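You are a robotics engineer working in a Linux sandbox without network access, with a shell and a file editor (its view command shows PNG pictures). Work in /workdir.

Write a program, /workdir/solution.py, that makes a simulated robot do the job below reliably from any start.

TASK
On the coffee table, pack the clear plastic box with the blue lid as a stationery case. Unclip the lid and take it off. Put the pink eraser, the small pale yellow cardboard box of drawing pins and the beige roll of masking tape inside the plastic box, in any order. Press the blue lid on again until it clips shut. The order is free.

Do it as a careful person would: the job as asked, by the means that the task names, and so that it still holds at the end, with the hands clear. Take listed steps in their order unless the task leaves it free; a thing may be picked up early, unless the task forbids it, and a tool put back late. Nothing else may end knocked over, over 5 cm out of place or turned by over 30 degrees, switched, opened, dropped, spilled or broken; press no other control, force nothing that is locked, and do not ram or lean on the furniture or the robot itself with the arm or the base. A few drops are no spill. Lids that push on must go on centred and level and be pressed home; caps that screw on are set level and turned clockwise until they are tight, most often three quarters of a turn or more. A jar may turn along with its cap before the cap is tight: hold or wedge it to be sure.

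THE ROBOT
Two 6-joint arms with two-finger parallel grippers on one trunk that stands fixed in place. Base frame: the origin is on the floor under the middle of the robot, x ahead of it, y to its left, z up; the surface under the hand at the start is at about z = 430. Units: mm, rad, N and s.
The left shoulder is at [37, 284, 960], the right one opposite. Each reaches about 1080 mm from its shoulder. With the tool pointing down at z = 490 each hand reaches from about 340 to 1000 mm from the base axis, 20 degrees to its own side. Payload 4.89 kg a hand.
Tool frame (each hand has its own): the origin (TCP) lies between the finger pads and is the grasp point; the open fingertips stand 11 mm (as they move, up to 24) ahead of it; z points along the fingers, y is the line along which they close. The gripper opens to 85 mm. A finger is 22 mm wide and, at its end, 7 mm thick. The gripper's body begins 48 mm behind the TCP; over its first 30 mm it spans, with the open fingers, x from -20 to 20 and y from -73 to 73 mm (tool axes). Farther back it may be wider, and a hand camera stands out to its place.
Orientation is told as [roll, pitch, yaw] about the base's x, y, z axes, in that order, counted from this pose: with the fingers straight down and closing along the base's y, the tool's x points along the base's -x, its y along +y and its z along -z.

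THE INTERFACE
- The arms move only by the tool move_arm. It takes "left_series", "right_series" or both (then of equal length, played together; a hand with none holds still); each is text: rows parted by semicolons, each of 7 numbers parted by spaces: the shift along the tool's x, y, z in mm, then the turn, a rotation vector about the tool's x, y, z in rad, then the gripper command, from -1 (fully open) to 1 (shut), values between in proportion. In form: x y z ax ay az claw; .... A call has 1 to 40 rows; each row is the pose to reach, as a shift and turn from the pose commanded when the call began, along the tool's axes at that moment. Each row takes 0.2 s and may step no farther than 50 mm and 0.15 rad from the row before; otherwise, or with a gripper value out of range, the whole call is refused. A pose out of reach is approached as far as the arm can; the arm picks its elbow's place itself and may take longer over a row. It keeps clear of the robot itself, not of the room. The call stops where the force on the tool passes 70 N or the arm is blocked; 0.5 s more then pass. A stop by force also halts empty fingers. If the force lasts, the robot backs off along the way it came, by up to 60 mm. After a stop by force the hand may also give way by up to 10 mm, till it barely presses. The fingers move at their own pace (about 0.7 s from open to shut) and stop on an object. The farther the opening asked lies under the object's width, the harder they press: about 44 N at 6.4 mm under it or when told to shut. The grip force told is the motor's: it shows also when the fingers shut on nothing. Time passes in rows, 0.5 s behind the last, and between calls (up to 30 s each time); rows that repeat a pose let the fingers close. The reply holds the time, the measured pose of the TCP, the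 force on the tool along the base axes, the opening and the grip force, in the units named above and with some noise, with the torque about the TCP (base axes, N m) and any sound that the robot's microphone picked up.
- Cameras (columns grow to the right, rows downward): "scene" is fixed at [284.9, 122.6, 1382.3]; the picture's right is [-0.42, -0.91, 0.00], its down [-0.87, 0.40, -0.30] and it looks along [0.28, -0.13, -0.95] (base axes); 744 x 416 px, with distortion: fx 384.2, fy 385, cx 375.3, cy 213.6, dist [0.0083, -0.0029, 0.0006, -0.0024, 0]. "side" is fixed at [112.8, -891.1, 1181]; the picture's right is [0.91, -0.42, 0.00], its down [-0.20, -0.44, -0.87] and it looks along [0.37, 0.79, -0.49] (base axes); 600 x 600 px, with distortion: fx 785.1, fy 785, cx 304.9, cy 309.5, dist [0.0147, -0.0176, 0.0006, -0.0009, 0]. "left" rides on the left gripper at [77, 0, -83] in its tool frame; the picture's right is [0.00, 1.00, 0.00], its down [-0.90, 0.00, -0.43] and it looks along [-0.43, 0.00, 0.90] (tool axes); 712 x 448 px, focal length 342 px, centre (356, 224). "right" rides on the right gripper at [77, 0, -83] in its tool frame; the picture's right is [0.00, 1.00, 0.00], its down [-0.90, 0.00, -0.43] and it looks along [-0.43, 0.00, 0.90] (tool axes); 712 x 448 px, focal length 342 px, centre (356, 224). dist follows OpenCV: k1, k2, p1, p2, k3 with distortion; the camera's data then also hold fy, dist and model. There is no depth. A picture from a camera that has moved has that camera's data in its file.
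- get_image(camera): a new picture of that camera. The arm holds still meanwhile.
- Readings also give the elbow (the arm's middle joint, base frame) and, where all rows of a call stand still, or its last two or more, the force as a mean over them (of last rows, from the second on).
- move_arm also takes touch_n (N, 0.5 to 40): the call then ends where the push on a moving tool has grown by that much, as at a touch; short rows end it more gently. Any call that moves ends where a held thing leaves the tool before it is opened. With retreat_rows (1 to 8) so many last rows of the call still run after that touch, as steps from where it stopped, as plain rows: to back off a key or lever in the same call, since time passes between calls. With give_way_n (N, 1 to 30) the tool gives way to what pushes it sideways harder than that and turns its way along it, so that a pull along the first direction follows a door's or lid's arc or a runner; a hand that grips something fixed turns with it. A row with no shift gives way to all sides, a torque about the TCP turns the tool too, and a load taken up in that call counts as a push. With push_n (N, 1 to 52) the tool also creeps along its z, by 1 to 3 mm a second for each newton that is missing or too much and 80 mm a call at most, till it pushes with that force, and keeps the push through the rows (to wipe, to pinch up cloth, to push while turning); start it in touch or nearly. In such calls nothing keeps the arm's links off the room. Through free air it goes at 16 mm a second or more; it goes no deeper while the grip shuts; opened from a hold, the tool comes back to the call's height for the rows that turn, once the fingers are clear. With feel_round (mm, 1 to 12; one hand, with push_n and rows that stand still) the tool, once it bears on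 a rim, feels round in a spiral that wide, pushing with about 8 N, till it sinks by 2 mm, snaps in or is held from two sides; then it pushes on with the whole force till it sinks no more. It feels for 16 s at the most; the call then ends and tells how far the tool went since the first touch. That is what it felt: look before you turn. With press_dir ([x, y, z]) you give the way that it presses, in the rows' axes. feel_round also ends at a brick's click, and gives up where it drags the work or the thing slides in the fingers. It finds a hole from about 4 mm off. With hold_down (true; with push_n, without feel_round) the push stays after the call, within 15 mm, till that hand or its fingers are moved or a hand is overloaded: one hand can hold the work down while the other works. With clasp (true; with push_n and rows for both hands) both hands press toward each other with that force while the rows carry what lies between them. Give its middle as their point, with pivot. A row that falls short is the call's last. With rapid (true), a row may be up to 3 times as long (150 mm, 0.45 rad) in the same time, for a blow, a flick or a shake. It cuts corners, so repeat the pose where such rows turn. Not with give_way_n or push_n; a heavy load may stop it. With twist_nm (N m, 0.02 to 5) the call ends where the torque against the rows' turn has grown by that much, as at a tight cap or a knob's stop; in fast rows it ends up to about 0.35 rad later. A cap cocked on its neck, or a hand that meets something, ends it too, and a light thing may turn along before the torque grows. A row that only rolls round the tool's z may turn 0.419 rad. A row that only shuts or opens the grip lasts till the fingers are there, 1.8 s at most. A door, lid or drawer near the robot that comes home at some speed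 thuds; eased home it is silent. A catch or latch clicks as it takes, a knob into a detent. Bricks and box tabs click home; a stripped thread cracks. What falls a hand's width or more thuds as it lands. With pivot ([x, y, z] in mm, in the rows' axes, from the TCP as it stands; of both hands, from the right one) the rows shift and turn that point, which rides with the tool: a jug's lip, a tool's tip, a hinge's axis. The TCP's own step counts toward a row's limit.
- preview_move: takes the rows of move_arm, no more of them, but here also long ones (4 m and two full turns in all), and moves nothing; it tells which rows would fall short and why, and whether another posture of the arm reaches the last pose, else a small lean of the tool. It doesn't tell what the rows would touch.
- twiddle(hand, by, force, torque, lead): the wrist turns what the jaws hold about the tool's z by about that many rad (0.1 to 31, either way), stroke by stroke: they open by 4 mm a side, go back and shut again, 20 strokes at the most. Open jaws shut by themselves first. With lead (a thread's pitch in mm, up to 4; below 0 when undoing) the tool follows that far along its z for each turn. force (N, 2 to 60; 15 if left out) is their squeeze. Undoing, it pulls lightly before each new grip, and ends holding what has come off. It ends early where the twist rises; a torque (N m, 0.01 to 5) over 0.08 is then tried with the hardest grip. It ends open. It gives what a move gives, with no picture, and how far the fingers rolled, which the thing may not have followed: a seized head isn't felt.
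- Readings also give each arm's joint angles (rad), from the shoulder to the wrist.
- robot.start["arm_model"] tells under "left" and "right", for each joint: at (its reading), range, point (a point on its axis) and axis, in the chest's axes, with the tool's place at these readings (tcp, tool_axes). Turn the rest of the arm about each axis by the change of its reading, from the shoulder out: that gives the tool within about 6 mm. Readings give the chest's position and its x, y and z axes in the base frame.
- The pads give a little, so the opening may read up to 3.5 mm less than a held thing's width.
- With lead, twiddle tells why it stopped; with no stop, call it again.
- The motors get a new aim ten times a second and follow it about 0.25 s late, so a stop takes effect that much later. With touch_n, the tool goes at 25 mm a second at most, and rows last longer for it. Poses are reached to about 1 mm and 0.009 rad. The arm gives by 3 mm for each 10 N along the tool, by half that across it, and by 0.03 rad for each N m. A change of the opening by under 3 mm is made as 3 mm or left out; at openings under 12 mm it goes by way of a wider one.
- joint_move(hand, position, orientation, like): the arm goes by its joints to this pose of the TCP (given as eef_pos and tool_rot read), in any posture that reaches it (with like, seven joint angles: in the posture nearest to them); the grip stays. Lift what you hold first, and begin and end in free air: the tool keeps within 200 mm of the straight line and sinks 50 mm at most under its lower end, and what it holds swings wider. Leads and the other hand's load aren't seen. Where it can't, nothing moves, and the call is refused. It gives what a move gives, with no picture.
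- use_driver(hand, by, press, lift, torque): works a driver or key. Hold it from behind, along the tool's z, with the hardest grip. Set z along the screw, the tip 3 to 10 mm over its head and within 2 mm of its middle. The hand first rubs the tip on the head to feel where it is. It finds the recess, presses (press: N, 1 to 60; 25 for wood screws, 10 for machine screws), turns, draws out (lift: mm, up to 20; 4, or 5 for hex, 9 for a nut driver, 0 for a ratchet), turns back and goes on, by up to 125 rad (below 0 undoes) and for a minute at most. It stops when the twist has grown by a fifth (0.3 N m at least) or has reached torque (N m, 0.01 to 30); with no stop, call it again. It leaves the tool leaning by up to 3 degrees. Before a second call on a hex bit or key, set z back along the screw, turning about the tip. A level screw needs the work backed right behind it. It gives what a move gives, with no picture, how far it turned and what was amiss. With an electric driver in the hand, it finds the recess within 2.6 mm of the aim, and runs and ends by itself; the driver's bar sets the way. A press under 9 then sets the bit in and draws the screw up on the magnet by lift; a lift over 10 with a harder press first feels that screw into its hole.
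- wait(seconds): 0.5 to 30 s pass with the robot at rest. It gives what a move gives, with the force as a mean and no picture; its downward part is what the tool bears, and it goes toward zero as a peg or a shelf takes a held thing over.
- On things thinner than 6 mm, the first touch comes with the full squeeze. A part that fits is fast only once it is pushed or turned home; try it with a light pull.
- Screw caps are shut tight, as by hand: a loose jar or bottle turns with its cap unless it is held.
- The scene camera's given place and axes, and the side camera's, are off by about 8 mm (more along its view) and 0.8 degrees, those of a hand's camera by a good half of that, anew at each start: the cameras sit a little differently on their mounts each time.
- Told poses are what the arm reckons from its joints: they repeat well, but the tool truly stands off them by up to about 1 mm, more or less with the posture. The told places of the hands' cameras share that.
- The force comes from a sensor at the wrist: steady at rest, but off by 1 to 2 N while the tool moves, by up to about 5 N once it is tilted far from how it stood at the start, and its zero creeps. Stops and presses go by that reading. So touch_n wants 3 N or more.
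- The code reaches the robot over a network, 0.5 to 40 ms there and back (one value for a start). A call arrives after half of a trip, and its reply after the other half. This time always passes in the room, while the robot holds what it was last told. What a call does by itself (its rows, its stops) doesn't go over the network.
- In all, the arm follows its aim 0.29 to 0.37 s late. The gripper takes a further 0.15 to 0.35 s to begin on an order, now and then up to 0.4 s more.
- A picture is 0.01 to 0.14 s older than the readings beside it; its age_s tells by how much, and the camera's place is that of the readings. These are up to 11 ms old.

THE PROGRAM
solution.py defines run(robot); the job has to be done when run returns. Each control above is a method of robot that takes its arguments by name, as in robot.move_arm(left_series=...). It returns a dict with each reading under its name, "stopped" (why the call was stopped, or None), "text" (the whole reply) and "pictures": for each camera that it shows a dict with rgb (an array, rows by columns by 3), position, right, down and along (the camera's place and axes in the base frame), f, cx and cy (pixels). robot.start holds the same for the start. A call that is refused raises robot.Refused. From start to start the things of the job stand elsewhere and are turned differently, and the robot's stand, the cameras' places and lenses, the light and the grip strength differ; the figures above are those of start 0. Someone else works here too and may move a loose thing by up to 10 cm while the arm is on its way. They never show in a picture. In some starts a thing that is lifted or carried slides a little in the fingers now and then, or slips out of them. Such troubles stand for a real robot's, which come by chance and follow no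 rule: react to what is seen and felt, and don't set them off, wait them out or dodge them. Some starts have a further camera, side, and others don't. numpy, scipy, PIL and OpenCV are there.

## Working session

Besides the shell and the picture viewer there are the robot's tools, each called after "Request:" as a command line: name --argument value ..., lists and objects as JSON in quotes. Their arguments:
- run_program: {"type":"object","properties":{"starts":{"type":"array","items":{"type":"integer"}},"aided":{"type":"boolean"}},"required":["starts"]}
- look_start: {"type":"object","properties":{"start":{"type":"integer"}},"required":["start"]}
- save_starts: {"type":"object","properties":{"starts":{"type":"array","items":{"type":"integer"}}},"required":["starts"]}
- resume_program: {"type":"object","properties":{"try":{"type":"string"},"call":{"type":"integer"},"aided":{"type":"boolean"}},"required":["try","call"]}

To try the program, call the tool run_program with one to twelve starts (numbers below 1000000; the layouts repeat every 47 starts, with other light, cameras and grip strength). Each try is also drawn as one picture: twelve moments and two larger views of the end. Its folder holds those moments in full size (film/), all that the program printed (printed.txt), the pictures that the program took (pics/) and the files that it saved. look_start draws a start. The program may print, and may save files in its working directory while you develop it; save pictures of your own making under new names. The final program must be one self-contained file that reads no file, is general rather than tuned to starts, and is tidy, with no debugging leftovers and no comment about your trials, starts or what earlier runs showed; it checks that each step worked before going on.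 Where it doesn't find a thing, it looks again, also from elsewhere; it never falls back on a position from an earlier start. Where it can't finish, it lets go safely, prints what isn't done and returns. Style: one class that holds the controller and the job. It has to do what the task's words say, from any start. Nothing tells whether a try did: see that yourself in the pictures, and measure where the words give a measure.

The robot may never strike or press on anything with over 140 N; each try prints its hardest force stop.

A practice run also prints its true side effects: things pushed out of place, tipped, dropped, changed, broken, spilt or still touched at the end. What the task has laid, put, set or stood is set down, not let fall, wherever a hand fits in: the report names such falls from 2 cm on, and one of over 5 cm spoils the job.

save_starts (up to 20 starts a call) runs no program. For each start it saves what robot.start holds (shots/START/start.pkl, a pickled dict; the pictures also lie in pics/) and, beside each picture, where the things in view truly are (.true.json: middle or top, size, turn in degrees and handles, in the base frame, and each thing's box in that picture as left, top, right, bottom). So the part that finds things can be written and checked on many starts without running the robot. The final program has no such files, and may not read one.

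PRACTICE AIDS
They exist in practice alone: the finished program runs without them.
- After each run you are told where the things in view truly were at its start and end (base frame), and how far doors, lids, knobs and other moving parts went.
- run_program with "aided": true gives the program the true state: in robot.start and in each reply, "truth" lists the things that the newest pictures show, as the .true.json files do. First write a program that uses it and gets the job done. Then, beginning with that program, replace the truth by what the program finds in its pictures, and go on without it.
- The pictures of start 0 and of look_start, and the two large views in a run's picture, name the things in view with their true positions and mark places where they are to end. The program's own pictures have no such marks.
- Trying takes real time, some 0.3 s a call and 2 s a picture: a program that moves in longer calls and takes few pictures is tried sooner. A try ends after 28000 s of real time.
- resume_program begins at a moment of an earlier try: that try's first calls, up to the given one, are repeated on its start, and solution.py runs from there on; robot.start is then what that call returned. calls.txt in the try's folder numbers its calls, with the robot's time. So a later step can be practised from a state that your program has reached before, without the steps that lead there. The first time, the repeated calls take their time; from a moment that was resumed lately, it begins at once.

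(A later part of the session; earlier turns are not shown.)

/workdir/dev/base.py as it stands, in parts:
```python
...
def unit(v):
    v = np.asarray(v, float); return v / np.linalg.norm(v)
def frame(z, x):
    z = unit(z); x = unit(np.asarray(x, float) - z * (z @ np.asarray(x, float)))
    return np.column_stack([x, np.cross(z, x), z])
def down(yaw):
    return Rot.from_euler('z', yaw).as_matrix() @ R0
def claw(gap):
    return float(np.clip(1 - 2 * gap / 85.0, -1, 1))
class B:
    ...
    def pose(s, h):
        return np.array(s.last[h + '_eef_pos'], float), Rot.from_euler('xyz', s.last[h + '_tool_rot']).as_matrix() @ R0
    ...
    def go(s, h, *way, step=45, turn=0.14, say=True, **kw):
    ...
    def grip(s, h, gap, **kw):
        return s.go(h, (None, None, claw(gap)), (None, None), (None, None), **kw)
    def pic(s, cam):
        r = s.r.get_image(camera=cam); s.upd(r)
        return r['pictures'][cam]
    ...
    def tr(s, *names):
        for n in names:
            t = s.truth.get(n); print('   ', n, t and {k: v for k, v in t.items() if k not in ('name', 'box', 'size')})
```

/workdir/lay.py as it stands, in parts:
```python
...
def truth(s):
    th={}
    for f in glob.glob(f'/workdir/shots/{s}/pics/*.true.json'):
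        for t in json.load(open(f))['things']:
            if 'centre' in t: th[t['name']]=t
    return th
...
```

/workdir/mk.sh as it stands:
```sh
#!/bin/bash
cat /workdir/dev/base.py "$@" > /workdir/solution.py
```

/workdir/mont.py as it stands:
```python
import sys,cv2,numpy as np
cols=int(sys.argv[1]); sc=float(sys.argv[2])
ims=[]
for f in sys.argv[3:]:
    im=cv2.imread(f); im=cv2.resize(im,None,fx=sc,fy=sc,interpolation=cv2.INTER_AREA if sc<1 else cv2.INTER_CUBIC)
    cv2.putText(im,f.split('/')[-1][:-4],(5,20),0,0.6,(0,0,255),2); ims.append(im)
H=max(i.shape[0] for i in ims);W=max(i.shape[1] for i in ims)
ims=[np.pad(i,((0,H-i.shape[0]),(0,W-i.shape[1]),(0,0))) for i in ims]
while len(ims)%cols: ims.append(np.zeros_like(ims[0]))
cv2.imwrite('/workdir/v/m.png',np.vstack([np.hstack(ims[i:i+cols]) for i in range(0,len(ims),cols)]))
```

Request:
resume_program --try "007_start0" --call 32 --aided true

```text
start 0: the program ran to its end; ended at 85 s after 45 calls; force stops 0; side effects: none; picture: runs/008_start0/film.png
truly, at the start (base frame, mm): food box middle [644.0, -63.0, 460.0], turned -135.0 degrees; pink eraser middle [790.0, -119.0, 435.0], turned 116.0 degrees; drawing pin box middle [564.0, 16.0, 440.0], turned -146.0 degrees; masking tape roll middle [477.0, 157.0, 439.0], turned -19.0 degrees; tied bunch of tulips middle [940.0, -319.0, 678.0], turned -135.0 degrees; frosted candle glass middle [866.0, -365.0, 472.0], turned -135.0 degrees; glass jar with ribbon middle [940.0, -319.0, 521.0], turned -160.0 degrees; lid middle [644.0, -63.0, 489.0], turned -135.0 degrees; hearth-side leaf support middle [734.0, -214.0, 395.0], slid to 0.0 (shut 0.0, open 150.0); round silver tray middle [975.0, -326.0, 441.0], turned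 -135.0 degrees; hearth-side table leaf middle [629.0, -319.0, 298.0], turned to -0.0 degrees (shut 0.0, open 90.0); marble coaster middle [1053.0, -283.0, 462.0], turned -103.0 degrees
truly, at the end (base frame, mm): food box middle [644.0, -62.0, 460.0], turned -135.0 degrees; pink eraser middle [790.0, -119.0, 435.0], turned 116.0 degrees; drawing pin box middle [564.0, 16.0, 440.0], turned -146.0 degrees; masking tape roll middle [477.0, 157.0, 439.0], turned -19.0 degrees; lid middle [644.0, -62.0, 491.0], turned -135.0 degrees; hearth-side leaf support middle [734.0, -214.0, 395.0], slid to 0.0 (shut 0.0, open 150.0); glass jar with ribbon middle [940.0, -319.0, 521.0], turned -160.0 degrees; tied bunch of tulips middle [940.0, -319.0, 678.0], turned -135.0 degrees; frosted candle glass middle [866.0, -365.0, 472.0], turned -135.0 degrees; hearth-side table leaf middle [629.0, -319.0, 298.0], turned to -0.0 degrees (shut 0.0, open 90.0)
truly, parts that move: hearth-side leaf support slides from 0 (shut) to 150 (open) mm: 0 at the start, 0 to 0 on the way, 0 at the end; hearth-side table leaf turns from 0 (shut) to 90 (open) degrees: -0 at the start, -0 to -0 on the way, -0 at the end
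n row 12 (left hand): the force on the tool changed by as much as  
    lid {'centre': [645.0, -62.0, 499.0], 'yaw': -135.0, 'tilt': 0, 'foot_top_z': [490.0, 508.0]}
    food box {'centre': [644.0, -62.0, 460.0], 'yaw': -135.0, 'tilt': 0, 'foot_top_z': [430.0, 491.0]}
t69.5 l [596.3 -50.2 528.7] F [ 0.  -0.1  0. ] T [ 0.01 -0.01  0.02] gap 29.6 gf 0.0 err [0. 0. 0.] rot 0.000  
t70.4 l [596.4 -48.8 548.9] F [-0.4 -0.3  0. ] T [ 0.03 -0.06  0.  ] gap 29.6 gf 0.0 err [ 0.34  1.11 -0.3 ] rot 0.005  
    lid {'centre': [644.0, -62.0, 491.0], 'yaw': -135.0, 'tilt': 0, 'foot_top_z': [482.0, 499.0]}
    food box {'centre': [644.0, -62.0, 460.0], 'yaw': -135.0, 'tilt': 0, 'foot_top_z': [430.0, 491.0]}
t72.1 l [644.4 -61.6 532.6] F [-0.3 -0.1 -0.2] T [ 0.   -0.03 -0.01] gap 0.0 gf 35.3 err [ 0.4  0.9 -0.4] rot 0.004  
t74.1 l [644.3 -61.8 525.5] F [-0.2 -0.6  0.1] T [ 0.08 -0.04  0.02] gap 0.0 gf 35.3 err [ 0.3  0.7 -0.5] rot 0.005  
t75.2 l [644.4 -61.7 523.6] F [ 0.  -0.4  0.3] T [0.07 0.   0.01] gap 0.0 gf 35.0 err [ 0.4  0.8 -0.4] rot 0.005  
t76.2 l [644.3 -61.7 521.6] F [0.  0.1 0.6] T [-0.02  0.    0.01] gap 0.0 gf 35.8 err [ 0.3  0.8 -0.4] rot 0.005  
t77.3 l [644.5 -61.8 519.4] F [-0.5 -0.1  0.6] T [ 0.01 -0.09  0.  ] gap 0.0 gf 35.1 err [ 0.5  0.7 -0.6] rot 0.005  
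t78.4 l [644.5 -62.  518.9] F [-0.6  0.5  3.7] T [ 0.01 -0.01  0.01] gap 0.0 gf 33.8 err [0.5 0.5 0.9] rot 0.003  
t79.5 l [644.8 -62.3 518.8] F [-1.7  1.   6.7] T [ 0.02 -0.02 -0.01] gap 0.0 gf 33.7 err [0.8 0.2 2.8] rot 0.003  
t80.5 l [644.8 -62.3 518.7] F [-1.7  1.2 10.6] T [ 0.05  0.01 -0.01] gap 0.0 gf 33.8 err [0.8 0.2 4.7] rot 0.005  
t81.6 l [644.9 -62.4 518.6] F [-3.2  2.5 15.5] T [ 0.02  0.01 -0.02] gap 0.0 gf 34.0 err [0.9 0.1 6.6] rot 0.005  
t82.6 l [644.9 -62.5 518.5] F [-4.5  3.  19.6] T [ 0.12  0.08 -0.04] gap 0.0 gf 34.1 err [0.9 0.  8.5] rot 0.005  
t83.7 l [645.  -62.5 518.2] F [-6.1  4.5 24.6] T [ 0.1   0.11 -0.02] gap 0.0 gf 33.8 err [ 1.   0.  10.2] rot 0.003  
    lid {'centre': [645.0, -63.0, 490.0], 'yaw': -135.0, 'tilt': 0, 'foot_top_z': [482.0, 499.0]}
    food box {'centre': [644.0, -62.0, 460.0], 'yaw': -135.0, 'tilt': 0, 'foot_top_z': [430.0, 491.0]}
t85.0 l [644.3 -61.7 629.5] F [ 0.  -0.3 -0.5] T [ 0.06 -0.01 -0.03] gap 0.0 gf 35.6 err [ 0.3  0.8 -0.5] rot 0.005  
    lid {'centre': [644.0, -62.0, 491.0], 'yaw': -135.0, 'tilt': 0, 'foot_top_z': [482.0, 499.0]}
    food box {'centre': [644.0, -62.0, 460.0], 'yaw': -135.0, 'tilt': 0, 'foot_top_z': [430.0, 491.0]}
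```

```bash
cd /workdir; head -32 runs/008_start0/printed.txt | cut -c1-170 | grep -v "food box"; P=runs/008_start0/pics; ls $P | grep png | tr '\n' ' '; python3 mont.py 3 0.9 $(ls $P/*right.png | tail -4) $(ls $P/*left.png | tail -4) $(ls $P/*scene.png | tail -1)
```

```text
t40.2 l [595.9 162.2 580. ] F [ 0.4 -0.3 -0.3] T [0.03 0.07 0.  ] gap 12.2 gf 44.1 err [-0.16 -0.02  0.8 ] rot 0.003  
    lid {'centre': [644.0, 150.0, 550.0], 'yaw': -135.0, 'tilt': 1, 'foot_top_z': [541.0, 560.0]}
t41.9 l [595.8 162.  484.9] F [ 0.2 -0.1 -0.2] T [0.02 0.03 0.01] gap 12.2 gf 43.2 err [-0.26 -0.22  0.7 ] rot 0.003  
t43.6 l [595.9 161.9 478.4] F [ 0.2 -0.3  0.9] T [-0.02  0.07  0.01] gap 12.2 gf 44.2 err [-0.16 -0.32 15.2 ] rot 0.003 stopped in row 6 (left hand): the force on the too
    lid {'centre': [644.0, 150.0, 449.0], 'yaw': -135.0, 'tilt': 0, 'foot_top_z': [440.0, 458.0]}
t45.4 l [595.9 161.8 478.4] F [0.1 0.1 0.6] T [-0.02  0.01  0.01] gap 29.6 gf 0.0 err [ 0.  -0.1  0. ] rot 0.000  
t46.9 l [595.4 162.  628.3] F [ 0.3 -0.1 -0.3] T [ 0.    0.04 -0.01] gap 30.0 gf 0.0 err [-0.5  0.1 -0.1] rot 0.003  
    lid {'centre': [644.0, 150.0, 448.0], 'yaw': -135.0, 'tilt': 0, 'foot_top_z': [440.0, 457.0]}
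t48.6 r [ 604.3 -103.5  456.7] F [-2.8 -1.4  0.2] T [ 0.06 -0.22 -0.18] gap 85.1 gf 0.1 err [0.1 0.  0. ] rot 0.000  
t50.0 r [ 553.7 -153.2  494.4] F [-2.6 -1.2 -0.3] T [ 0.12 -0.24 -0.2 ] gap 85.1 gf 0.0 err [-0.49  0.07 -0.01] rot 0.001  
t52.3 r [623.3 -83.5 640.1] F [ 0.2 -0.6 -0.2] T [ 0.07  0.04 -0.01] gap 85.1 gf 0.0 err [0.51 0.21 0.1 ] rot 0.005  
    lid {'centre': [644.0, 150.0, 448.0], 'yaw': -135.0, 'tilt': 0, 'foot_top_z': [440.0, 457.0]}
t53.8 r [625.4 -77.2 625.4] F [-0.4 -0.1 -0.3] T [ 0.02 -0.06  0.01] gap 85.1 gf 0.0 err [ -4.46 -28.84  45.4 ] rot 1.206  ['right hand out of reach, approached as far as
t55.9 r [ 431.6 -274.6  698.9] F [ 0.1 -0.3 -0.2] T [ 0.03  0.03 -0.01] gap 85.1 gf 0.0 err [-0.27  0.03 -1.1 ] rot 0.004  
t57.2 l [596.3 161.9 498.3] F [0.1 0.  0.3] T [0.   0.01 0.01] gap 29.6 gf 0.0 err [ 0.4  0.  -0.1] rot 0.004  
t58.6 l [595.5 162.4 478.2] F [ 0.1 -0.4  0.6] T [0.06 0.02 0.01] gap 29.6 gf 0.1 err [-0.4  0.5 -0.2] rot 0.003  
t60.5 l [595.4 162.3 478.2] F [-0.2 -0.7  0.3] T [ 0.1  -0.02  0.  ] gap 12.2 gf 44.2 err [-0.5  0.4 -0.2] rot 0.007  
t62.2 l [596.  161.7 578.5] F [ 0.  -0.1 -0.7] T [ 0.01  0.01 -0.01] gap 12.2 gf 43.9 err [ 0.1 -0.2  0.1] rot 0.005  
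t64.6 l [596.3 -50.2 548.7] F [-0.3  0.1 -0.4] T [-0.02 -0.03  0.01] gap 12.2 gf 43.8 err [ 0.24 -0.29 -0.5 ] rot 0.006  
    lid {'centre': [645.0, -62.0, 519.0], 'yaw': -135.0, 'tilt': 0, 'foot_top_z': [511.0, 528.0]}
t67.6 l [596.3 -50.2 528.7] F [0.2 0.3 0.9] T [-0.06  0.01  0.04] gap 12.2 gf 43.9 err [ 0.24 -0.29 11.5 ] rot 0.005 stopped in row 12 (left hand): the force on the tool 
    lid {'centre': [645.0, -62.0, 499.0], 'yaw': -135.0, 'tilt': 0, 'foot_top_z': [490.0, 508.0]}
t69.5 l [596.3 -50.2 528.7] F [ 0.  -0.1  0. ] T [ 0.01 -0.01  0.02] gap 29.6 gf 0.0 err [0. 0. 0.] rot 0.000  
t70.4 l [596.4 -48.8 548.9] F [-0.4 -0.3  0. ] T [ 0.03 -0.06  0.  ] gap 29.6 gf 0.0 err [ 0.34  1.11 -0.3 ] rot 0.005  
    lid {'centre': [644.0, -62.0, 491.0], 'yaw': -135.0, 'tilt': 0, 'foot_top_z': [482.0, 499.0]}
t72.1 l [644.4 -61.6 532.6] F [-0.3 -0.1 -0.2] T [ 0.   -0.03 -0.01] gap 0.0 gf 35.3 err [ 0.4  0.9 -0.4] rot 0.004  
t74.1 l [644.3 -61.8 525.5] F [-0.2 -0.6  0.1] T [ 0.08 -0.04  0.02] gap 0.0 gf 35.3 err [ 0.3  0.7 -0.5] rot 0.005  
t75.2 l [644.4 -61.7 523.6] F [ 0.  -0.4  0.3] T [0.07 0.   0.01] gap 0.0 gf 35.0 err [ 0.4  0.8 -0.4] rot 0.005  
039_side.png 042_left.png 043_right.png 046_left.png 050_left.png 053_right.png 056_right.png 057_side.png 058_scene.png 060_right.png 069_left.png 070_side.png 072_side.png 076_side.png 090_side.png 092_side.png 
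```

View /workdir/v/m.png

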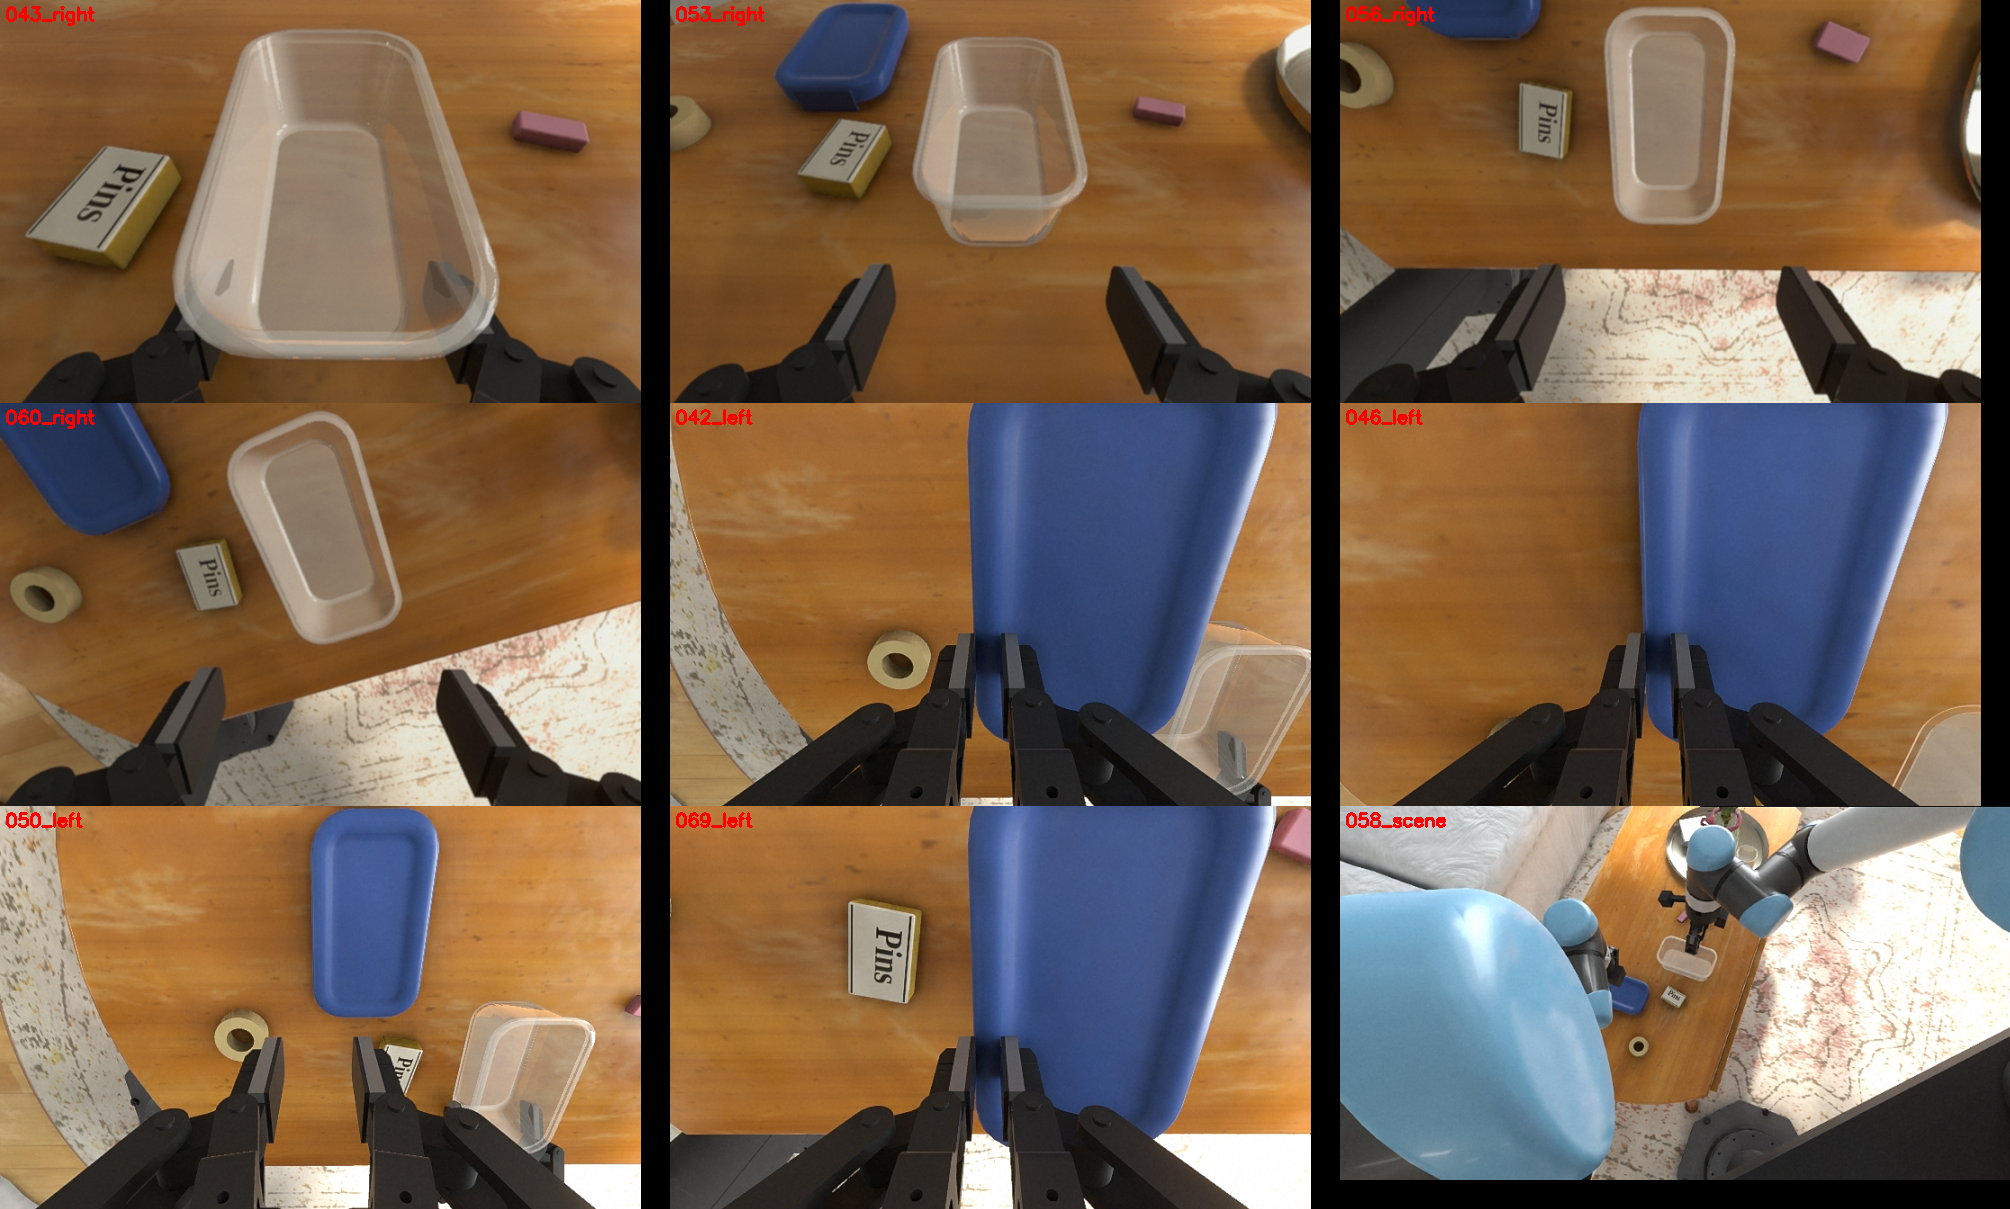

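```bash
cd /workdir; tail -5 runs/008_start0/calls.txt; cat > dev/e6.py <<'E'
def run(robot):
    b = B(robot)
    c = np.array([644, -62.5, 0]); u = unit([1, 1, 0]); v = np.cross(Z, u)
    h = 'left'; R = frame(-Z, u)
    q = c + Z * 530
    b.go(h, (q, R), step=20)
    b.go(h, (c + Z * 519, R), step=3)
    for f in (20, 26, 32, 38, 44, 50):
        r = b.go(h, (None, None), (None, None), (None, None), (None, None), (None, None), push_n=f)
        b.pic('side'); b.tr('lid')
        if 'click' in r['text']: print(r['text']); break
    b.go(h, (q + Z * 20, R, claw(30)))
    b.pic('side'); b.tr('lid', 'food box')
    q = c + v * 42.8 - u * 25; q[2] = 495 + 24.2
    b.go(h, (q + Z * 20, R))
    b.go(h, (q, R), (q, R), step=10)
    b.grip(h, 0)
    b.go(h, (q + Z * 10, R), step=4)
    b.pic('side'); b.tr('lid', 'food box')
    b.go(h, (q, R), step=4)
    b.grip(h, 30)
    b.go(h, (q + Z * 50, R))
E
./mk.sh dev/e6.py
```

```text
73 82.6 s move_arm
74 83.7 s move_arm
75 83.7 s get_image
76 85.0 s move_arm
77 85.0 s get_image
```

Request:
resume_program --try "008_start0" --call 77 --aided true

```text
start 0: the program ran to its end; ended at 111 s after 24 calls; force stops 0; side effects: none; picture: runs/009_start0/film.png
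truly, at the start (base frame, mm): food box middle [644.0, -63.0, 460.0], turned -135.0 degrees; pink eraser middle [790.0, -119.0, 435.0], turned 116.0 degrees; drawing pin box middle [564.0, 16.0, 440.0], turned -146.0 degrees; masking tape roll middle [477.0, 157.0, 439.0], turned -19.0 degrees; tied bunch of tulips middle [940.0, -319.0, 678.0], turned -135.0 degrees; frosted candle glass middle [866.0, -365.0, 472.0], turned -135.0 degrees; glass jar with ribbon middle [940.0, -319.0, 521.0], turned -160.0 degrees; lid middle [644.0, -63.0, 489.0], turned -135.0 degrees; hearth-side leaf support middle [734.0, -214.0, 395.0], slid to 0.0 (shut 0.0, open 150.0); round silver tray middle [975.0, -326.0, 441.0], turned -135.0 degrees; hearth-side table leaf middle [629.0, -319.0, 298.0], turned to -0.0 degrees (shut 0.0, open 90.0); marble coaster middle [1053.0, -283.0, 462.0], turned -103.0 degrees
truly, at the end (base frame, mm): food box middle [640.0, -58.0, 460.0], turned -134.0 degrees; pink eraser middle [790.0, -119.0, 435.0], turned 116.0 degrees; food box top [640.0, -58.0, 434.0], turned -134.0 degrees; drawing pin box middle [564.0, 16.0, 440.0], turned -146.0 degrees; masking tape roll middle [477.0, 157.0, 439.0], turned -19.0 degrees; lid middle [627.0, 165.0, 448.0], turned -137.0 degrees; hearth-side leaf support middle [734.0, -214.0, 395.0], slid to 0.0 (shut 0.0, open 150.0); hearth-side table leaf middle [629.0, -319.0, 298.0], turned to -0.0 degrees (shut 0.0, open 90.0); frosted candle glass middle [866.0, -365.0, 472.0], turned -135.0 degrees; glass jar with ribbon middle [940.0, -319.0, 521.0], turned -160.0 degrees
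truly, parts that move: hearth-side leaf support slides from 0 (shut) to 150 (open) mm: 0 at the start, 0 to 0 on the way, 0 at the end; hearth-side table leaf turns from 0 (shut) to 90 (open) degrees: -0 at the start, -0 to -0 on the way, -0 at the end
': 0, 'foot_top_z': [440.0, 457.0]}
t92.7 l [643.4 -63.  460.6] F [-0.3  0.2  0.2] T [-0.02 -0.05  0.02] gap 0.0 gf 35.3 err [  0.   0. -30.] rot 0.000  
    lid {'centre': [627.0, 165.0, 448.0], 'yaw': -137.0, 'tilt': 0, 'foot_top_z': [440.0, 457.0]}
t94.4 l [644.3 -63.8 457.3] F [-9.5  7.3 33.9] T [0.05 0.21 0.01] gap 0.0 gf 33.6 err [ 0.9 -0.8 -3.3] rot 0.002  
    lid {'centre': [627.0, 165.0, 448.0], 'yaw': -137.0, 'tilt': 0, 'foot_top_z': [440.0, 457.0]}
t96.1 l [645.1 -64.  457.2] F [-8.2  6.5 37.3] T [0.09 0.27 0.02] gap 0.0 gf 34.3 err [ 0.8 -0.2 -0.1] rot 0.000  
    lid {'centre': [627.0, 165.0, 448.0], 'yaw': -137.0, 'tilt': 0, 'foot_top_z': [440.0, 457.0]}
t97.7 l [645.9 -64.7 457.4] F [-10.7   5.6  43.8] T [0.14 0.31 0.03] gap 0.0 gf 34.1 err [ 0.8 -0.7  0.2] rot 0.000  
    lid {'centre': [627.0, 165.0, 448.0], 'yaw': -137.0, 'tilt': 0, 'foot_top_z': [440.0, 457.0]}
t99.4 l [646.7 -64.8 457.1] F [-11.1   5.8  50. ] T [0.19 0.35 0.03] gap 0.0 gf 33.9 err [ 0.8 -0.1 -0.3] rot 0.000  
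    lid {'centre': [627.0, 165.0, 448.0], 'yaw': -137.0, 'tilt': 0, 'foot_top_z': [440.0, 457.0]}
t100.7 l [640.7 -60.5 527.5] F [0.  0.2 0.1] T [-0.03 -0.01 -0.01] gap 30.0 gf 0.0 err [ -3.3   2.  -22.5] rot 0.006  
    lid {'centre': [627.0, 165.0, 448.0], 'yaw': -137.0, 'tilt': 0, 'foot_top_z': [440.0, 457.0]}
    food box {'centre': [644.0, -62.0, 460.0], 'yaw': -135.0, 'tilt': 0, 'foot_top_z': [430.0, 491.0]}
t101.8 l [593.  -47.9 517.3] F [-0.1 -0.2 -0.2] T [ 0.04 -0.02 -0.01] gap 30.0 gf 0.0 err [ -3.06   2.01 -21.9 ] rot 0.005  
t103.0 l [593.  -48.  496.9] F [-0.3 -0.1 -0.1] T [-0.01 -0.03  0.01] gap 30.0 gf 0.0 err [ -3.06   1.91 -22.3 ] rot 0.006  
t104.9 l [594.1 -48.4 498.8] F [ 0.7 -0.7  3. ] T [-0.26 -0.32  0.02] gap 8.0 gf 44.1 err [ -1.96   1.51 -20.4 ] rot 0.012  
t106.2 l [592.8 -48.  506.4] F [-0.2 -0.3 -0.6] T [0.04 0.03 0.  ] gap 7.2 gf 44.1 err [ -3.26   1.91 -22.8 ] rot 0.011  
    lid {'centre': [627.0, 165.0, 448.0], 'yaw': -137.0, 'tilt': 0, 'foot_top_z': [440.0, 457.0]}
    food box {'centre': [639.0, -56.0, 466.0], 'yaw': -135.0, 'tilt': 7, 'foot_top_z': [430.0, 501.0]}
t107.5 l [593.8 -48.6 501.5] F [-1.8  1.8  9.1] T [-0.33 -0.28  0.  ] gap 7.2 gf 43.6 err [ -2.26   1.31 -17.7 ] rot 0.014  
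t109.7 l [593.9 -48.6 501.8] F [ 0.2 -0.2  0.3] T [0.02 0.02 0.02] gap 30.0 gf 0.0 err [ -2.16   1.31 -17.4 ] rot 0.017  
t110.8 l [593.9 -47.5 547.1] F [-0.3  0.1 -0.4] T [-0.03 -0.06 -0.01] gap 30.0 gf 0.1 err [ -2.16   2.41 -22.1 ] rot 0.010
```

View /workdir/runs/009_start0/film.png

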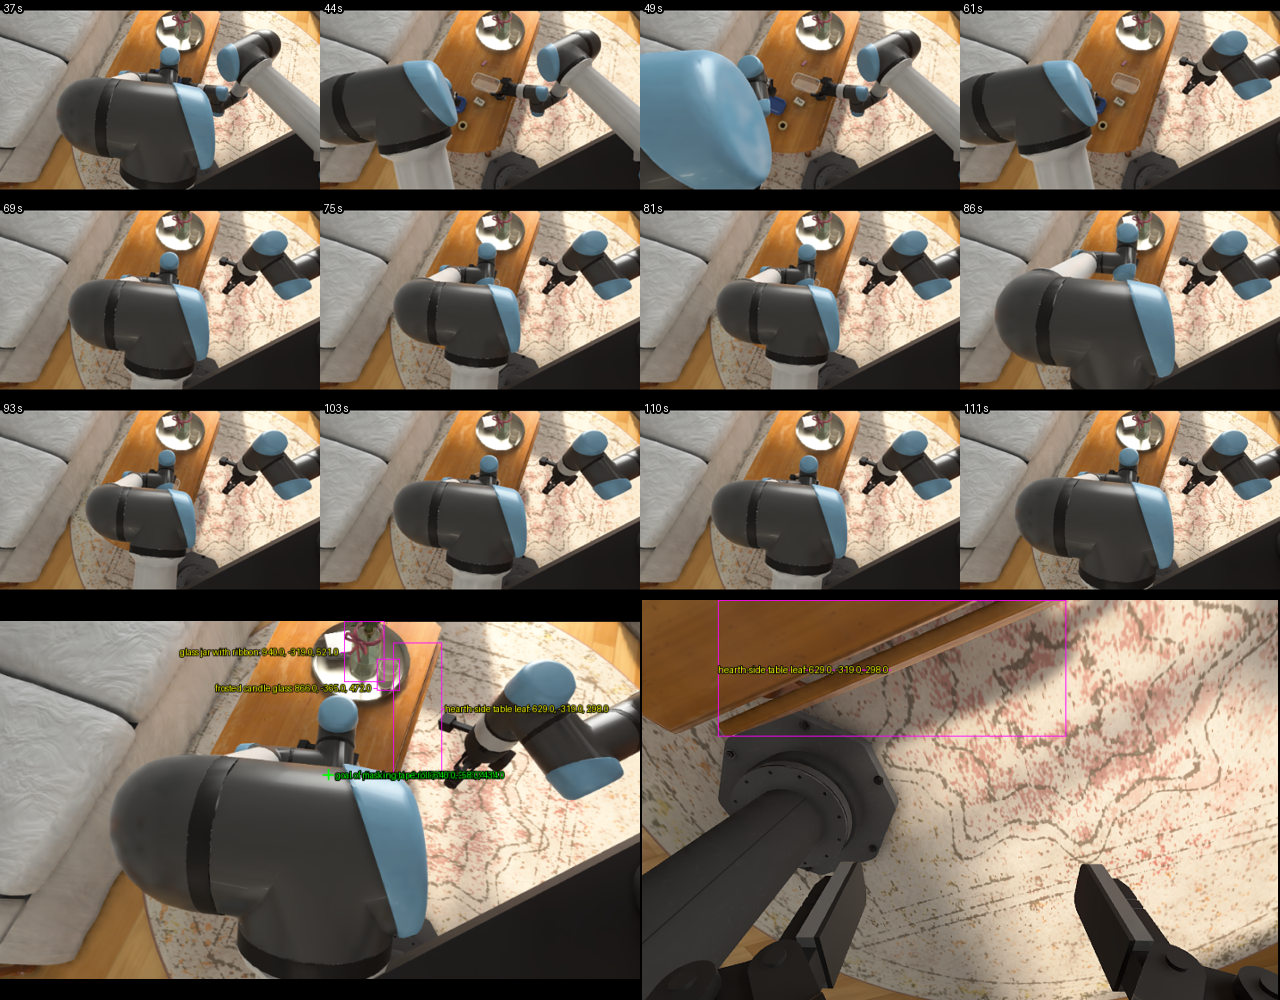

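```bash
cd /workdir; head -5 runs/009_start0/printed.txt | cut -c1-200; diff <(cat runs/009_start0/calls.txt | head -77) runs/008_start0/calls.txt | head -20; ls runs/009_start0/pics | head
```

```text
t87.9 l [643.6 -62.6 530.6] F [ 0.2 -0.3  0.6] T [ 0.03  0.02 -0.02] gap 0.0 gf 35.6 err [-0.4 -0.1  0.6] rot 0.003  
t89.4 l [643.6 -62.8 519.4] F [-0.1  0.2  0.5] T [-0.03 -0.01  0.02] gap 0.0 gf 35.1 err [-0.4 -0.3  0.4] rot 0.003  
t91.0 l [643.4 -63.  490.6] F [-0.3 -0.1  0.3] T [ 0.02 -0.04  0.01] gap 0.0 gf 35.8 err [ -0.6  -0.5 -28.4] rot 0.003  
    lid {'centre': [627.0, 165.0, 448.0], 'yaw': -137.0, 'tilt': 0, 'foot_top_z': [440.0, 457.0]}
t92.7 l [643.4 -63.  460.6] F [-0.3  0.2  0.2] T [-0.02 -0.05  0.02] gap 0.0 gf 35.3 err [  0.   0. -30.] rot 0.000  
37,77c37,77
< 37 43.7 s move_arm
< 38 43.7 s get_image
< 39 45.8 s move_arm
< 40 47.3 s move_arm
< 41 47.3 s get_image
< 42 48.9 s move_arm
< 43 50.4 s move_arm
< 44 50.4 s get_image
< 45 52.7 s move_arm
< 46 52.7 s get_image
< 47 52.7 s get_image
< 48 52.7 s get_image
< 49 54.2 s move_arm
< 50 54.2 s get_image
< 51 56.3 s move_arm
< 52 57.5 s move_arm
< 53 59.0 s move_arm
< 54 60.9 s move_arm
< 55 62.5 s move_arm
094_side.json
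094_side.png
098_side.json
098_side.png
101_side.json
101_side.png
103_side.json
103_side.png
105_side.json
105_side.png
```

```bash
cd /workdir; cat >> dev/base.py <<'E'
    def sync(s, h):
        s.cmd[h] = s.pose(h)
    def heard(s):
        return [l for l in s.last['text'].split('\n') if l.startswith('heard')]
    def state(s, cam='scene'):
        s.pic(cam); l, x = s.truth['lid'], s.truth['food box']
        return 'lid %s y%d t%d z%s | box %s y%d t%d' % (l['centre'], l['yaw'], l['tilt'], l['foot_top_z'], x['centre'], x['yaw'], x['tilt'])
    def box(s):
        t = s.truth['food box']; c = np.array(t['centre']); c[2] = 0; a = np.radians(t['yaw'] + 180)
        u = np.array([np.cos(a), np.sin(a), 0]); return c, u, np.cross(Z, u)
    def unclip(s):
        c, u, v = s.box(); h = 'right'; a = np.radians(60)
        R = frame(u * np.sin(a) - Z * np.cos(a), Z); p = c - u * 46 + Z * 450 - R[:, 2] * 14
        s.go(h, (c - u * 200 + Z * 650, down(np.radians(-100))), (c - u * 200 + Z * 620, frame(-Z, u)), (p - R[:, 2] * 80, R), say=False)
        s.pic(h); c, u, v = s.box(); p = c - u * 46 + Z * 450 - R[:, 2] * 14
        s.go(h, (p - R[:, 2] * 60, R), (p, R), step=8, touch_n=6, say=False)
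        s.grip(h, 0)
        h = 'left'; S = frame(-Z, u); q = c + v * 42.8 - u * 25 + Z * 519.2
        s.go(h, (q + Z * 150 + v * 50, down(np.radians(-90)), claw(30)), (q + Z * 100, S), (q + Z * 20, S), say=False)
        s.go(h, (q, S), (q, S), step=10, say=False)
        s.grip(h, 0, say=False)
        log = []
        for i in range(1, 20):
            s.go(h, (q + Z * 2 * i, S), step=1, say=False); log.append((s.last['left_wrist_force'][2]))
            if s.heard(): break
        print('PULL', log, s.heard(), s.last['left_gripper_force'], s.last['left_finger_gap'])
        s.go(h, (q + Z * 40, S), step=8, say=False)
        s.grip('right', 85, say=False); s.go('right', (p - R[:, 2] * 100, R), step=20, say=False)
        return q, S
E
cat > dev/e7.py <<'E'
def run(robot):
    b = B(robot)
    q, R = b.unclip(); c, u, v = b.box(); h = 'left'
    print(b.state('right'))
    for du, dv, dy in ((0, 0, 0), (2, 0, 0), (0, 2, 0), (0, -2, 0), (3.5, 0, 0), (0, 3.5, 0), (0, -3.5, 0), (0, 0, 2.5), (0, 0, 0)):
        c, u, v = b.box(); l = b.truth['lid']
        R = Rot.from_euler('z', np.radians(dy)).as_matrix()
        g = b.pose(h)[0] - np.array(l['centre']); g[2] = 0
        q = c + R @ g + u * du + v * dv + Z * 519.2; S = R @ frame(-Z, u)
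        b.go(h, (q + Z * 25, S), (q + Z * 25, S), step=8, say=False)
        b.go(h, (q + Z * 1, S), step=2, touch_n=4, say=False)
        print('off', du, dv, dy, 'stop dz %.1f' % (b.pose(h)[0][2] - 519.2), b.last['left_wrist_force'], b.heard(), '\n   ', b.state('right'))
        b.grip(h, 30, say=False); b.go(h, (q + Z * 40, S), say=False); b.sync(h)
        print('   ', b.state('right'))
        if (du, dv, dy) == (0, 0, 0) and 'first' in locals(): break
        first = 1
        l = b.truth['lid']; a = np.radians(l['yaw'] + 180); u = np.array([np.cos(a), np.sin(a), 0]); v = np.cross(Z, u)
        q = np.array(l['centre']) + v * 42.8 - u * 0; q[2] = 519.2; S = frame(-Z, u)
        b.go(h, (q + Z * 25, S), say=False); b.go(h, (q, S), step=2, touch_n=4, say=False); b.grip(h, 0, say=False)
        b.go(h, (q + Z * 40, S), step=8, say=False); b.pic('right')
    c, u, v = b.box(); S = frame(-Z, u)
    b.go(h, (c + Z * 560, S, 1), (c + Z * 560, S), (c + Z * 560, S), (c + Z * 525, S), say=False)
    log = []
    for z in np.arange(520, 490, -1.5):
        b.go(h, (c + Z * z, S), step=1, say=False); log.append((b.last['left_eef_pos'][2], b.last['left_wrist_force'][2]))
        if b.heard() or b.last['stopped']: break
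    print('PRESS', log, b.heard())
    b.go(h, (c + Z * 600, S)); print(b.state('right'))
E
./mk.sh dev/e7.py
```

```text
(no output)
```

Request:
run_program --starts '[0,7]' --aided true

```text
start 0: the program ran to its end; ended at 192 s after 147 calls; force stops 0; side effects: none; picture: runs/010_start0/film.png
truly, at the start (base frame, mm): food box middle [644.0, -63.0, 460.0], turned -135.0 degrees; pink eraser middle [790.0, -119.0, 435.0], turned 116.0 degrees; drawing pin box middle [564.0, 16.0, 440.0], turned -146.0 degrees; masking tape roll middle [477.0, 157.0, 439.0], turned -19.0 degrees; tied bunch of tulips middle [940.0, -319.0, 678.0], turned -135.0 degrees; frosted candle glass middle [866.0, -365.0, 472.0], turned -135.0 degrees; glass jar with ribbon middle [940.0, -319.0, 521.0], turned -160.0 degrees; lid middle [644.0, -63.0, 489.0], turned -135.0 degrees; hearth-side leaf support middle [734.0, -214.0, 395.0], slid to 0.0 (shut 0.0, open 150.0); round silver tray middle [975.0, -326.0, 441.0], turned -135.0 degrees; hearth-side table leaf middle [629.0, -319.0, 298.0], turned to -0.0 degrees (shut 0.0, open 90.0); marble coaster middle [1053.0, -283.0, 462.0], turned -103.0 degrees
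truly, at the end (base frame, mm): food box middle [657.0, -66.0, 460.0], turned -135.0 degrees; pink eraser middle [790.0, -119.0, 435.0], turned 116.0 degrees; drawing pin box middle [564.0, 16.0, 440.0], turned -146.0 degrees; masking tape roll middle [477.0, 157.0, 439.0], turned -19.0 degrees; lid middle [657.0, -66.0, 489.0], turned -135.0 degrees; hearth-side leaf support middle [734.0, -214.0, 395.0], slid to 0.0 (shut 0.0, open 150.0); hearth-side table leaf middle [629.0, -319.0, 298.0], turned to -0.0 degrees (shut 0.0, open 90.0); frosted candle glass middle [866.0, -365.0, 472.0], turned -135.0 degrees; glass jar with ribbon middle [940.0, -319.0, 521.0], turned -160.0 degrees; tied bunch of tulips middle [940.0, -319.0, 678.0], turned -135.0 degrees; round silver tray middle [975.0, -326.0, 441.0], turned -135.0 degrees
truly, parts that move: hearth-side leaf support slides from 0 (shut) to 150 (open) mm: 0 at the start, 0 to 0 on the way, 0 at the end; hearth-side table leaf turns from 0 (shut) to 90 (open) degrees: -0 at the start, -0 to -0 on the way, -0 at the end
 y-137 t0 z[481.0, 498.0] | box [645.0, -64.0, 460.0] y-137 t0
    lid [646.0, -65.0, 489.0] y-137 t0 z[481.0, 498.0] | box [646.0, -65.0, 460.0] y-137 t0
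off 2 0 0 stop dz 1.2 [0.1, -0.1, -1.1] [] 
    lid [648.0, -63.0, 490.0] y-137 t0 z[482.0, 499.0] | box [648.0, -63.0, 461.0] y-137 t0
    lid [648.0, -63.0, 489.0] y-137 t0 z[481.0, 498.0] | box [648.0, -63.0, 460.0] y-137 t0
off 0 2 0 stop dz 1.4 [-0.2, 0.0, -0.1] [] 
    lid [648.0, -63.0, 491.0] y-137 t0 z[482.0, 499.0] | box [647.0, -63.0, 462.0] y-137 t0
    lid [647.0, -63.0, 489.0] y-137 t0 z[481.0, 498.0] | box [647.0, -63.0, 460.0] y-137 t0
off 0 -2 0 stop dz 0.9 [-0.4, 0.0, -0.7] [] 
    lid [649.0, -64.0, 491.0] y-137 t0 z[482.0, 499.0] | box [649.0, -64.0, 462.0] y-137 t0
    lid [649.0, -64.0, 489.0] y-137 t0 z[481.0, 498.0] | box [649.0, -64.0, 460.0] y-137 t0
off 3.5 0 0 stop dz 1.7 [0.0, -0.3, -0.5] [] 
    lid [651.0, -61.0, 490.0] y-137 t0 z[482.0, 499.0] | box [651.0, -61.0, 461.0] y-137 t0
    lid [651.0, -61.0, 489.0] y-137 t0 z[481.0, 498.0] | box [651.0, -61.0, 460.0] y-137 t0
off 0 3.5 0 stop dz 2.4 [-0.4, 0.2, 0.8] [] 
    lid [652.0, -62.0, 489.0] y-137 t0 z[481.0, 498.0] | box [652.0, -62.0, 460.0] y-137 t0
    lid [652.0, -63.0, 489.0] y-137 t0 z[481.0, 498.0] | box [652.0, -63.0, 460.0] y-137 t0
off 0 -3.5 0 stop dz 1.0 [-0.4, 0.1, -0.7] [] 
    lid [655.0, -66.0, 491.0] y-137 t0 z[482.0, 499.0] | box [655.0, -66.0, 462.0] y-137 t0
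    lid [655.0, -65.0, 489.0] y-137 t0 z[481.0, 498.0] | box [655.0, -65.0, 460.0] y-137 t0
off 0 0 2.5 stop dz 1.3 [0.0, 0.1, -0.7] [] 
    lid [655.0, -66.0, 491.0] y-135 t0 z[482.0, 499.0] | box [655.0, -65.0, 461.0] y-135 t0
    lid [656.0, -66.0, 489.0] y-135 t0 z[481.0, 498.0] | box [656.0, -66.0, 460.0] y-135 t0
off 0 0 0 stop dz 2.4 [0.0, 0.2, 0.8] [] 
    lid [657.0, -66.0, 489.0] y-135 t0 z[481.0, 498.0] | box [657.0, -66.0, 460.0] y-135 t0
    lid [657.0, -67.0, 489.0] y-135 t0 z[481.0, 498.0] | box [657.0, -67.0, 460.0] y-135 t0
PRESS [(520.1, 0.4), (518.5, 0.0), (517.8, 2.2), (517.7, 4.7), (517.6, 9.1), (517.6, 11.5), (517.5, 13.7), (517.5, 17.5), (517.4, 19.4), (517.4, 24.0), (517.3, 26.4), (517.3, 30.8), (517.3, 32.9), (517.2, 37.6), (517.2, 39.7), (517.2, 43.4), (517.2, 45.5), (517.1, 50.0), (517.1, 52.4), (517.1, 54.3)] []
t191.7 l [655.4 -65.4 573.7] F [-0.1  0.   0.1] T [-0.01 -0.02  0.01] gap 0.0 gf 35.5 err [ -1.6   1.6 -26.3] rot 0.005  
lid [657.0, -66.0, 489.0] y-135 t0 z[481.0, 498.0] | box [657.0, -66.0, 460.0] y-135 t0

start 7: the program ran to its end; ended at 183 s after 131 calls; force stops 0; side effects: none; picture: runs/010_start7/film.png
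truly, at the start (base frame, mm): food box middle [706.0, -71.0, 460.0], turned -135.0 degrees; pink eraser middle [858.0, -116.0, 435.0], turned 97.0 degrees; drawing pin box middle [482.0, 1.0, 440.0], turned 109.0 degrees; masking tape roll middle [750.0, 148.0, 439.0], turned 53.0 degrees; lid middle [706.0, -71.0, 489.0], turned -135.0 degrees; tied bunch of tulips middle [1002.0, -327.0, 678.0], turned -135.0 degrees; frosted candle glass middle [928.0, -373.0, 472.0], turned -135.0 degrees; glass jar with ribbon middle [1002.0, -327.0, 521.0], turned -160.0 degrees; hearth-side table leaf middle [699.0, -319.0, 298.0], turned to -0.0 degrees (shut 0.0, open 90.0)
truly, at the end (base frame, mm): food box middle [735.0, -92.0, 460.0], turned -119.0 degrees; pink eraser middle [858.0, -116.0, 435.0], turned 97.0 degrees; food box top [735.0, -92.0, 434.0], turned -119.0 degrees; drawing pin box middle [482.0, 1.0, 440.0], turned 109.0 degrees; masking tape roll middle [750.0, 148.0, 439.0], turned 53.0 degrees; lid middle [655.0, -48.0, 448.0], turned -121.0 degrees; hearth-side table leaf middle [699.0, -319.0, 298.0], turned to -0.0 degrees (shut 0.0, open 90.0); glass jar with ribbon middle [1002.0, -327.0, 521.0], turned -160.0 degrees; frosted candle glass middle [928.0, -373.0, 472.0], turned -135.0 degrees; tied bunch of tulips middle [1002.0, -327.0, 678.0], turned -135.0 degrees; round silver tray middle [1037.0, -334.0, 441.0], turned -135.0 degrees
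truly, parts that move: hearth-side table leaf turns from 0 (shut) to 90 (open) degrees: -0 at the start, -0 to -0 on the way, -0 at the end
 499.0] y-135 t0 z[491.0, 508.0] | box [707.0, -71.0, 460.0] y-135 t0
    lid [712.0, -76.0, 495.0] y-135 t10 z[479.0, 512.0] | box [707.0, -71.0, 460.0] y-135 t0
off 2 0 0 stop dz 8.6 [0.4, -0.5, -0.3] [] 
    lid [708.0, -72.0, 498.0] y-136 t1 z[488.0, 508.0] | box [708.0, -71.0, 460.0] y-136 t0
    lid [708.0, -71.0, 491.0] y-136 t0 z[482.0, 499.0] | box [708.0, -71.0, 460.0] y-136 t0
off 0 2 0 stop dz 7.0 [-0.3, -0.2, -0.2] [] 
    lid [706.0, -70.0, 499.0] y-136 t3 z[488.0, 509.0] | box [707.0, -71.0, 460.0] y-136 t0
    lid [706.0, -69.0, 496.0] y-136 t9 z[480.0, 512.0] | box [707.0, -71.0, 460.0] y-136 t0
off 0 -2 0 stop dz 1.8 [-0.7, -0.3, 0.6] [] 
    lid [703.0, -66.0, 495.0] y-136 t10 z[479.0, 512.0] | box [709.0, -72.0, 460.0] y-136 t0
    lid [705.0, -69.0, 496.0] y-136 t9 z[479.0, 512.0] | box [708.0, -72.0, 460.0] y-136 t0
off 3.5 0 0 stop dz 1.2 [0.0, -0.2, -0.4] [] 
    lid [702.0, -65.0, 495.0] y-136 t10 z[478.0, 512.0] | box [709.0, -72.0, 460.0] y-136 t0
    lid [708.0, -71.0, 495.0] y-136 t7 z[479.0, 511.0] | box [709.0, -72.0, 460.0] y-136 t0
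off 0 3.5 0 stop dz 0.8 [-0.1, -0.4, 0.3] [] 
    lid [680.0, -57.0, 471.0] y-122 t46 z[430.0, 512.0] | box [735.0, -93.0, 460.0] y-119 t0
    lid [670.0, -53.0, 469.0] y-121 t42 z[430.0, 508.0] | box [735.0, -93.0, 460.0] y-119 t0
off 0 -3.5 0 stop dz 5.8 [-0.2, 0.3, 0.6] [] 
    lid [665.0, -51.0, 468.0] y-121 t41 z[430.0, 507.0] | box [735.0, -93.0, 460.0] y-119 t0
    lid [655.0, -48.0, 448.0] y-121 t0 z[440.0, 457.0] | box [735.0, -92.0, 460.0] y-119 t0
off 0 0 2.5 stop dz 0.8 [-0.6, -0.3, 0.2] [] 
    lid [655.0, -48.0, 448.0] y-121 t0 z[440.0, 457.0] | box [735.0, -92.0, 460.0] y-119 t0
    lid [655.0, -48.0, 448.0] y-121 t0 z[440.0, 457.0] | box [735.0, -92.0, 460.0] y-119 t0
off 0 0 0 stop dz 1.2 [0.0, 0.1, 0.3] [] 
    lid [655.0, -48.0, 448.0] y-121 t0 z[440.0, 457.0] | box [735.0, -92.0, 460.0] y-119 t0
    lid [655.0, -48.0, 448.0] y-121 t0 z[440.0, 457.0] | box [735.0, -92.0, 460.0] y-119 t0
PRESS [(520.2, 0.4), (518.4, 0.2), (517.0, 0.4), (515.3, 0.6), (514.4, 0.2), (512.5, 0.2), (510.4, 0.3), (509.4, 0.1), (507.4, 0.0), (506.5, 0.2), (504.6, 0.6), (503.7, 0.5), (501.9, 0.1), (500.9, -0.2), (498.9, -0.2), (497.0, -0.2), (495.7, -0.2), (494.0, -0.5), (492.9, -0.1), (491.0, 0.2)] []
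t183.0 l [735.2 -91.8 599.7] F [ 0.2 -0.3 -0.8] T [0.06 0.03 0.01] gap 0.0 gf 34.6 err [ 0.2  0.2 -0.3] rot 0.005  
lid [655.0, -48.0, 448.0] y-121 t0 z[440.0, 457.0] | box [735.0, -92.0, 460.0] y-119 t0
```

```bash
cd /workdir; head -9 runs/010_start0/printed.txt | cut -c1-200;  head -7 runs/010_start7/printed.txt | cut -c1-200; P=runs/010_start7/pics; python3 mont.py 3 0.7 $(ls $P/*right.png | sed -n '4,5p;7,8p;10,11p')
```

```text
t11.5 r [ 602.5 -104.5  457.2] F [-2.7 -1.5  0.4] T [ 0.09 -0.2  -0.16] gap 77.9 gf 43.4 err [-0.4 -0.4  0.2] rot 0.004  
PULL [-2.2, -5.3, -0.3, -0.1, -0.3, -0.5, -0.2, 0.0, 0.0, -0.1, 0.0, -0.2, -0.6, -0.6, -0.6, -0.4, 0.0, -0.1, -0.8] [] 31.3 0.0
lid [645.0, -64.0, 489.0] y-137 t0 z[481.0, 498.0] | box [645.0, -64.0, 460.0] y-137 t0
off 0 0 0 stop dz 2.4 [0.4, 0.3, 0.9] [] 
    lid [645.0, -64.0, 489.0] y-137 t0 z[481.0, 498.0] | box [645.0, -64.0, 460.0] y-137 t0
    lid [646.0, -65.0, 489.0] y-137 t0 z[481.0, 498.0] | box [646.0, -65.0, 460.0] y-137 t0
off 2 0 0 stop dz 1.2 [0.1, -0.1, -1.1] [] 
    lid [648.0, -63.0, 490.0] y-137 t0 z[482.0, 499.0] | box [648.0, -63.0, 461.0] y-137 t0
    lid [648.0, -63.0, 489.0] y-137 t0 z[481.0, 498.0] | box [648.0, -63.0, 460.0] y-137 t0
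t11.6 r [ 664.7 -111.9  456.9] F [-0.7  0.8  0.1] T [-0.05 -0.1  -0.21] gap 77.9 gf 43.2 err [-0.2  0.2 -0.1] rot 0.004  
PULL [-2.6, -4.5, -0.3] ['heard: pop'] 42.6 12.0
lid [706.0, -70.0, 529.0] y-135 t0 z[521.0, 538.0] | box [707.0, -71.0, 460.0] y-135 t0
off 0 0 0 stop dz 9.5 [0.7, -0.3, 0.4] [] 
    lid [708.0, -72.0, 499.0] y-135 t0 z[491.0, 508.0] | box [707.0, -71.0, 460.0] y-135 t0
    lid [712.0, -76.0, 495.0] y-135 t10 z[479.0, 512.0] | box [707.0, -71.0, 460.0] y-135 t0
off 2 0 0 stop dz 8.6 [0.4, -0.5, -0.3] [] 
```

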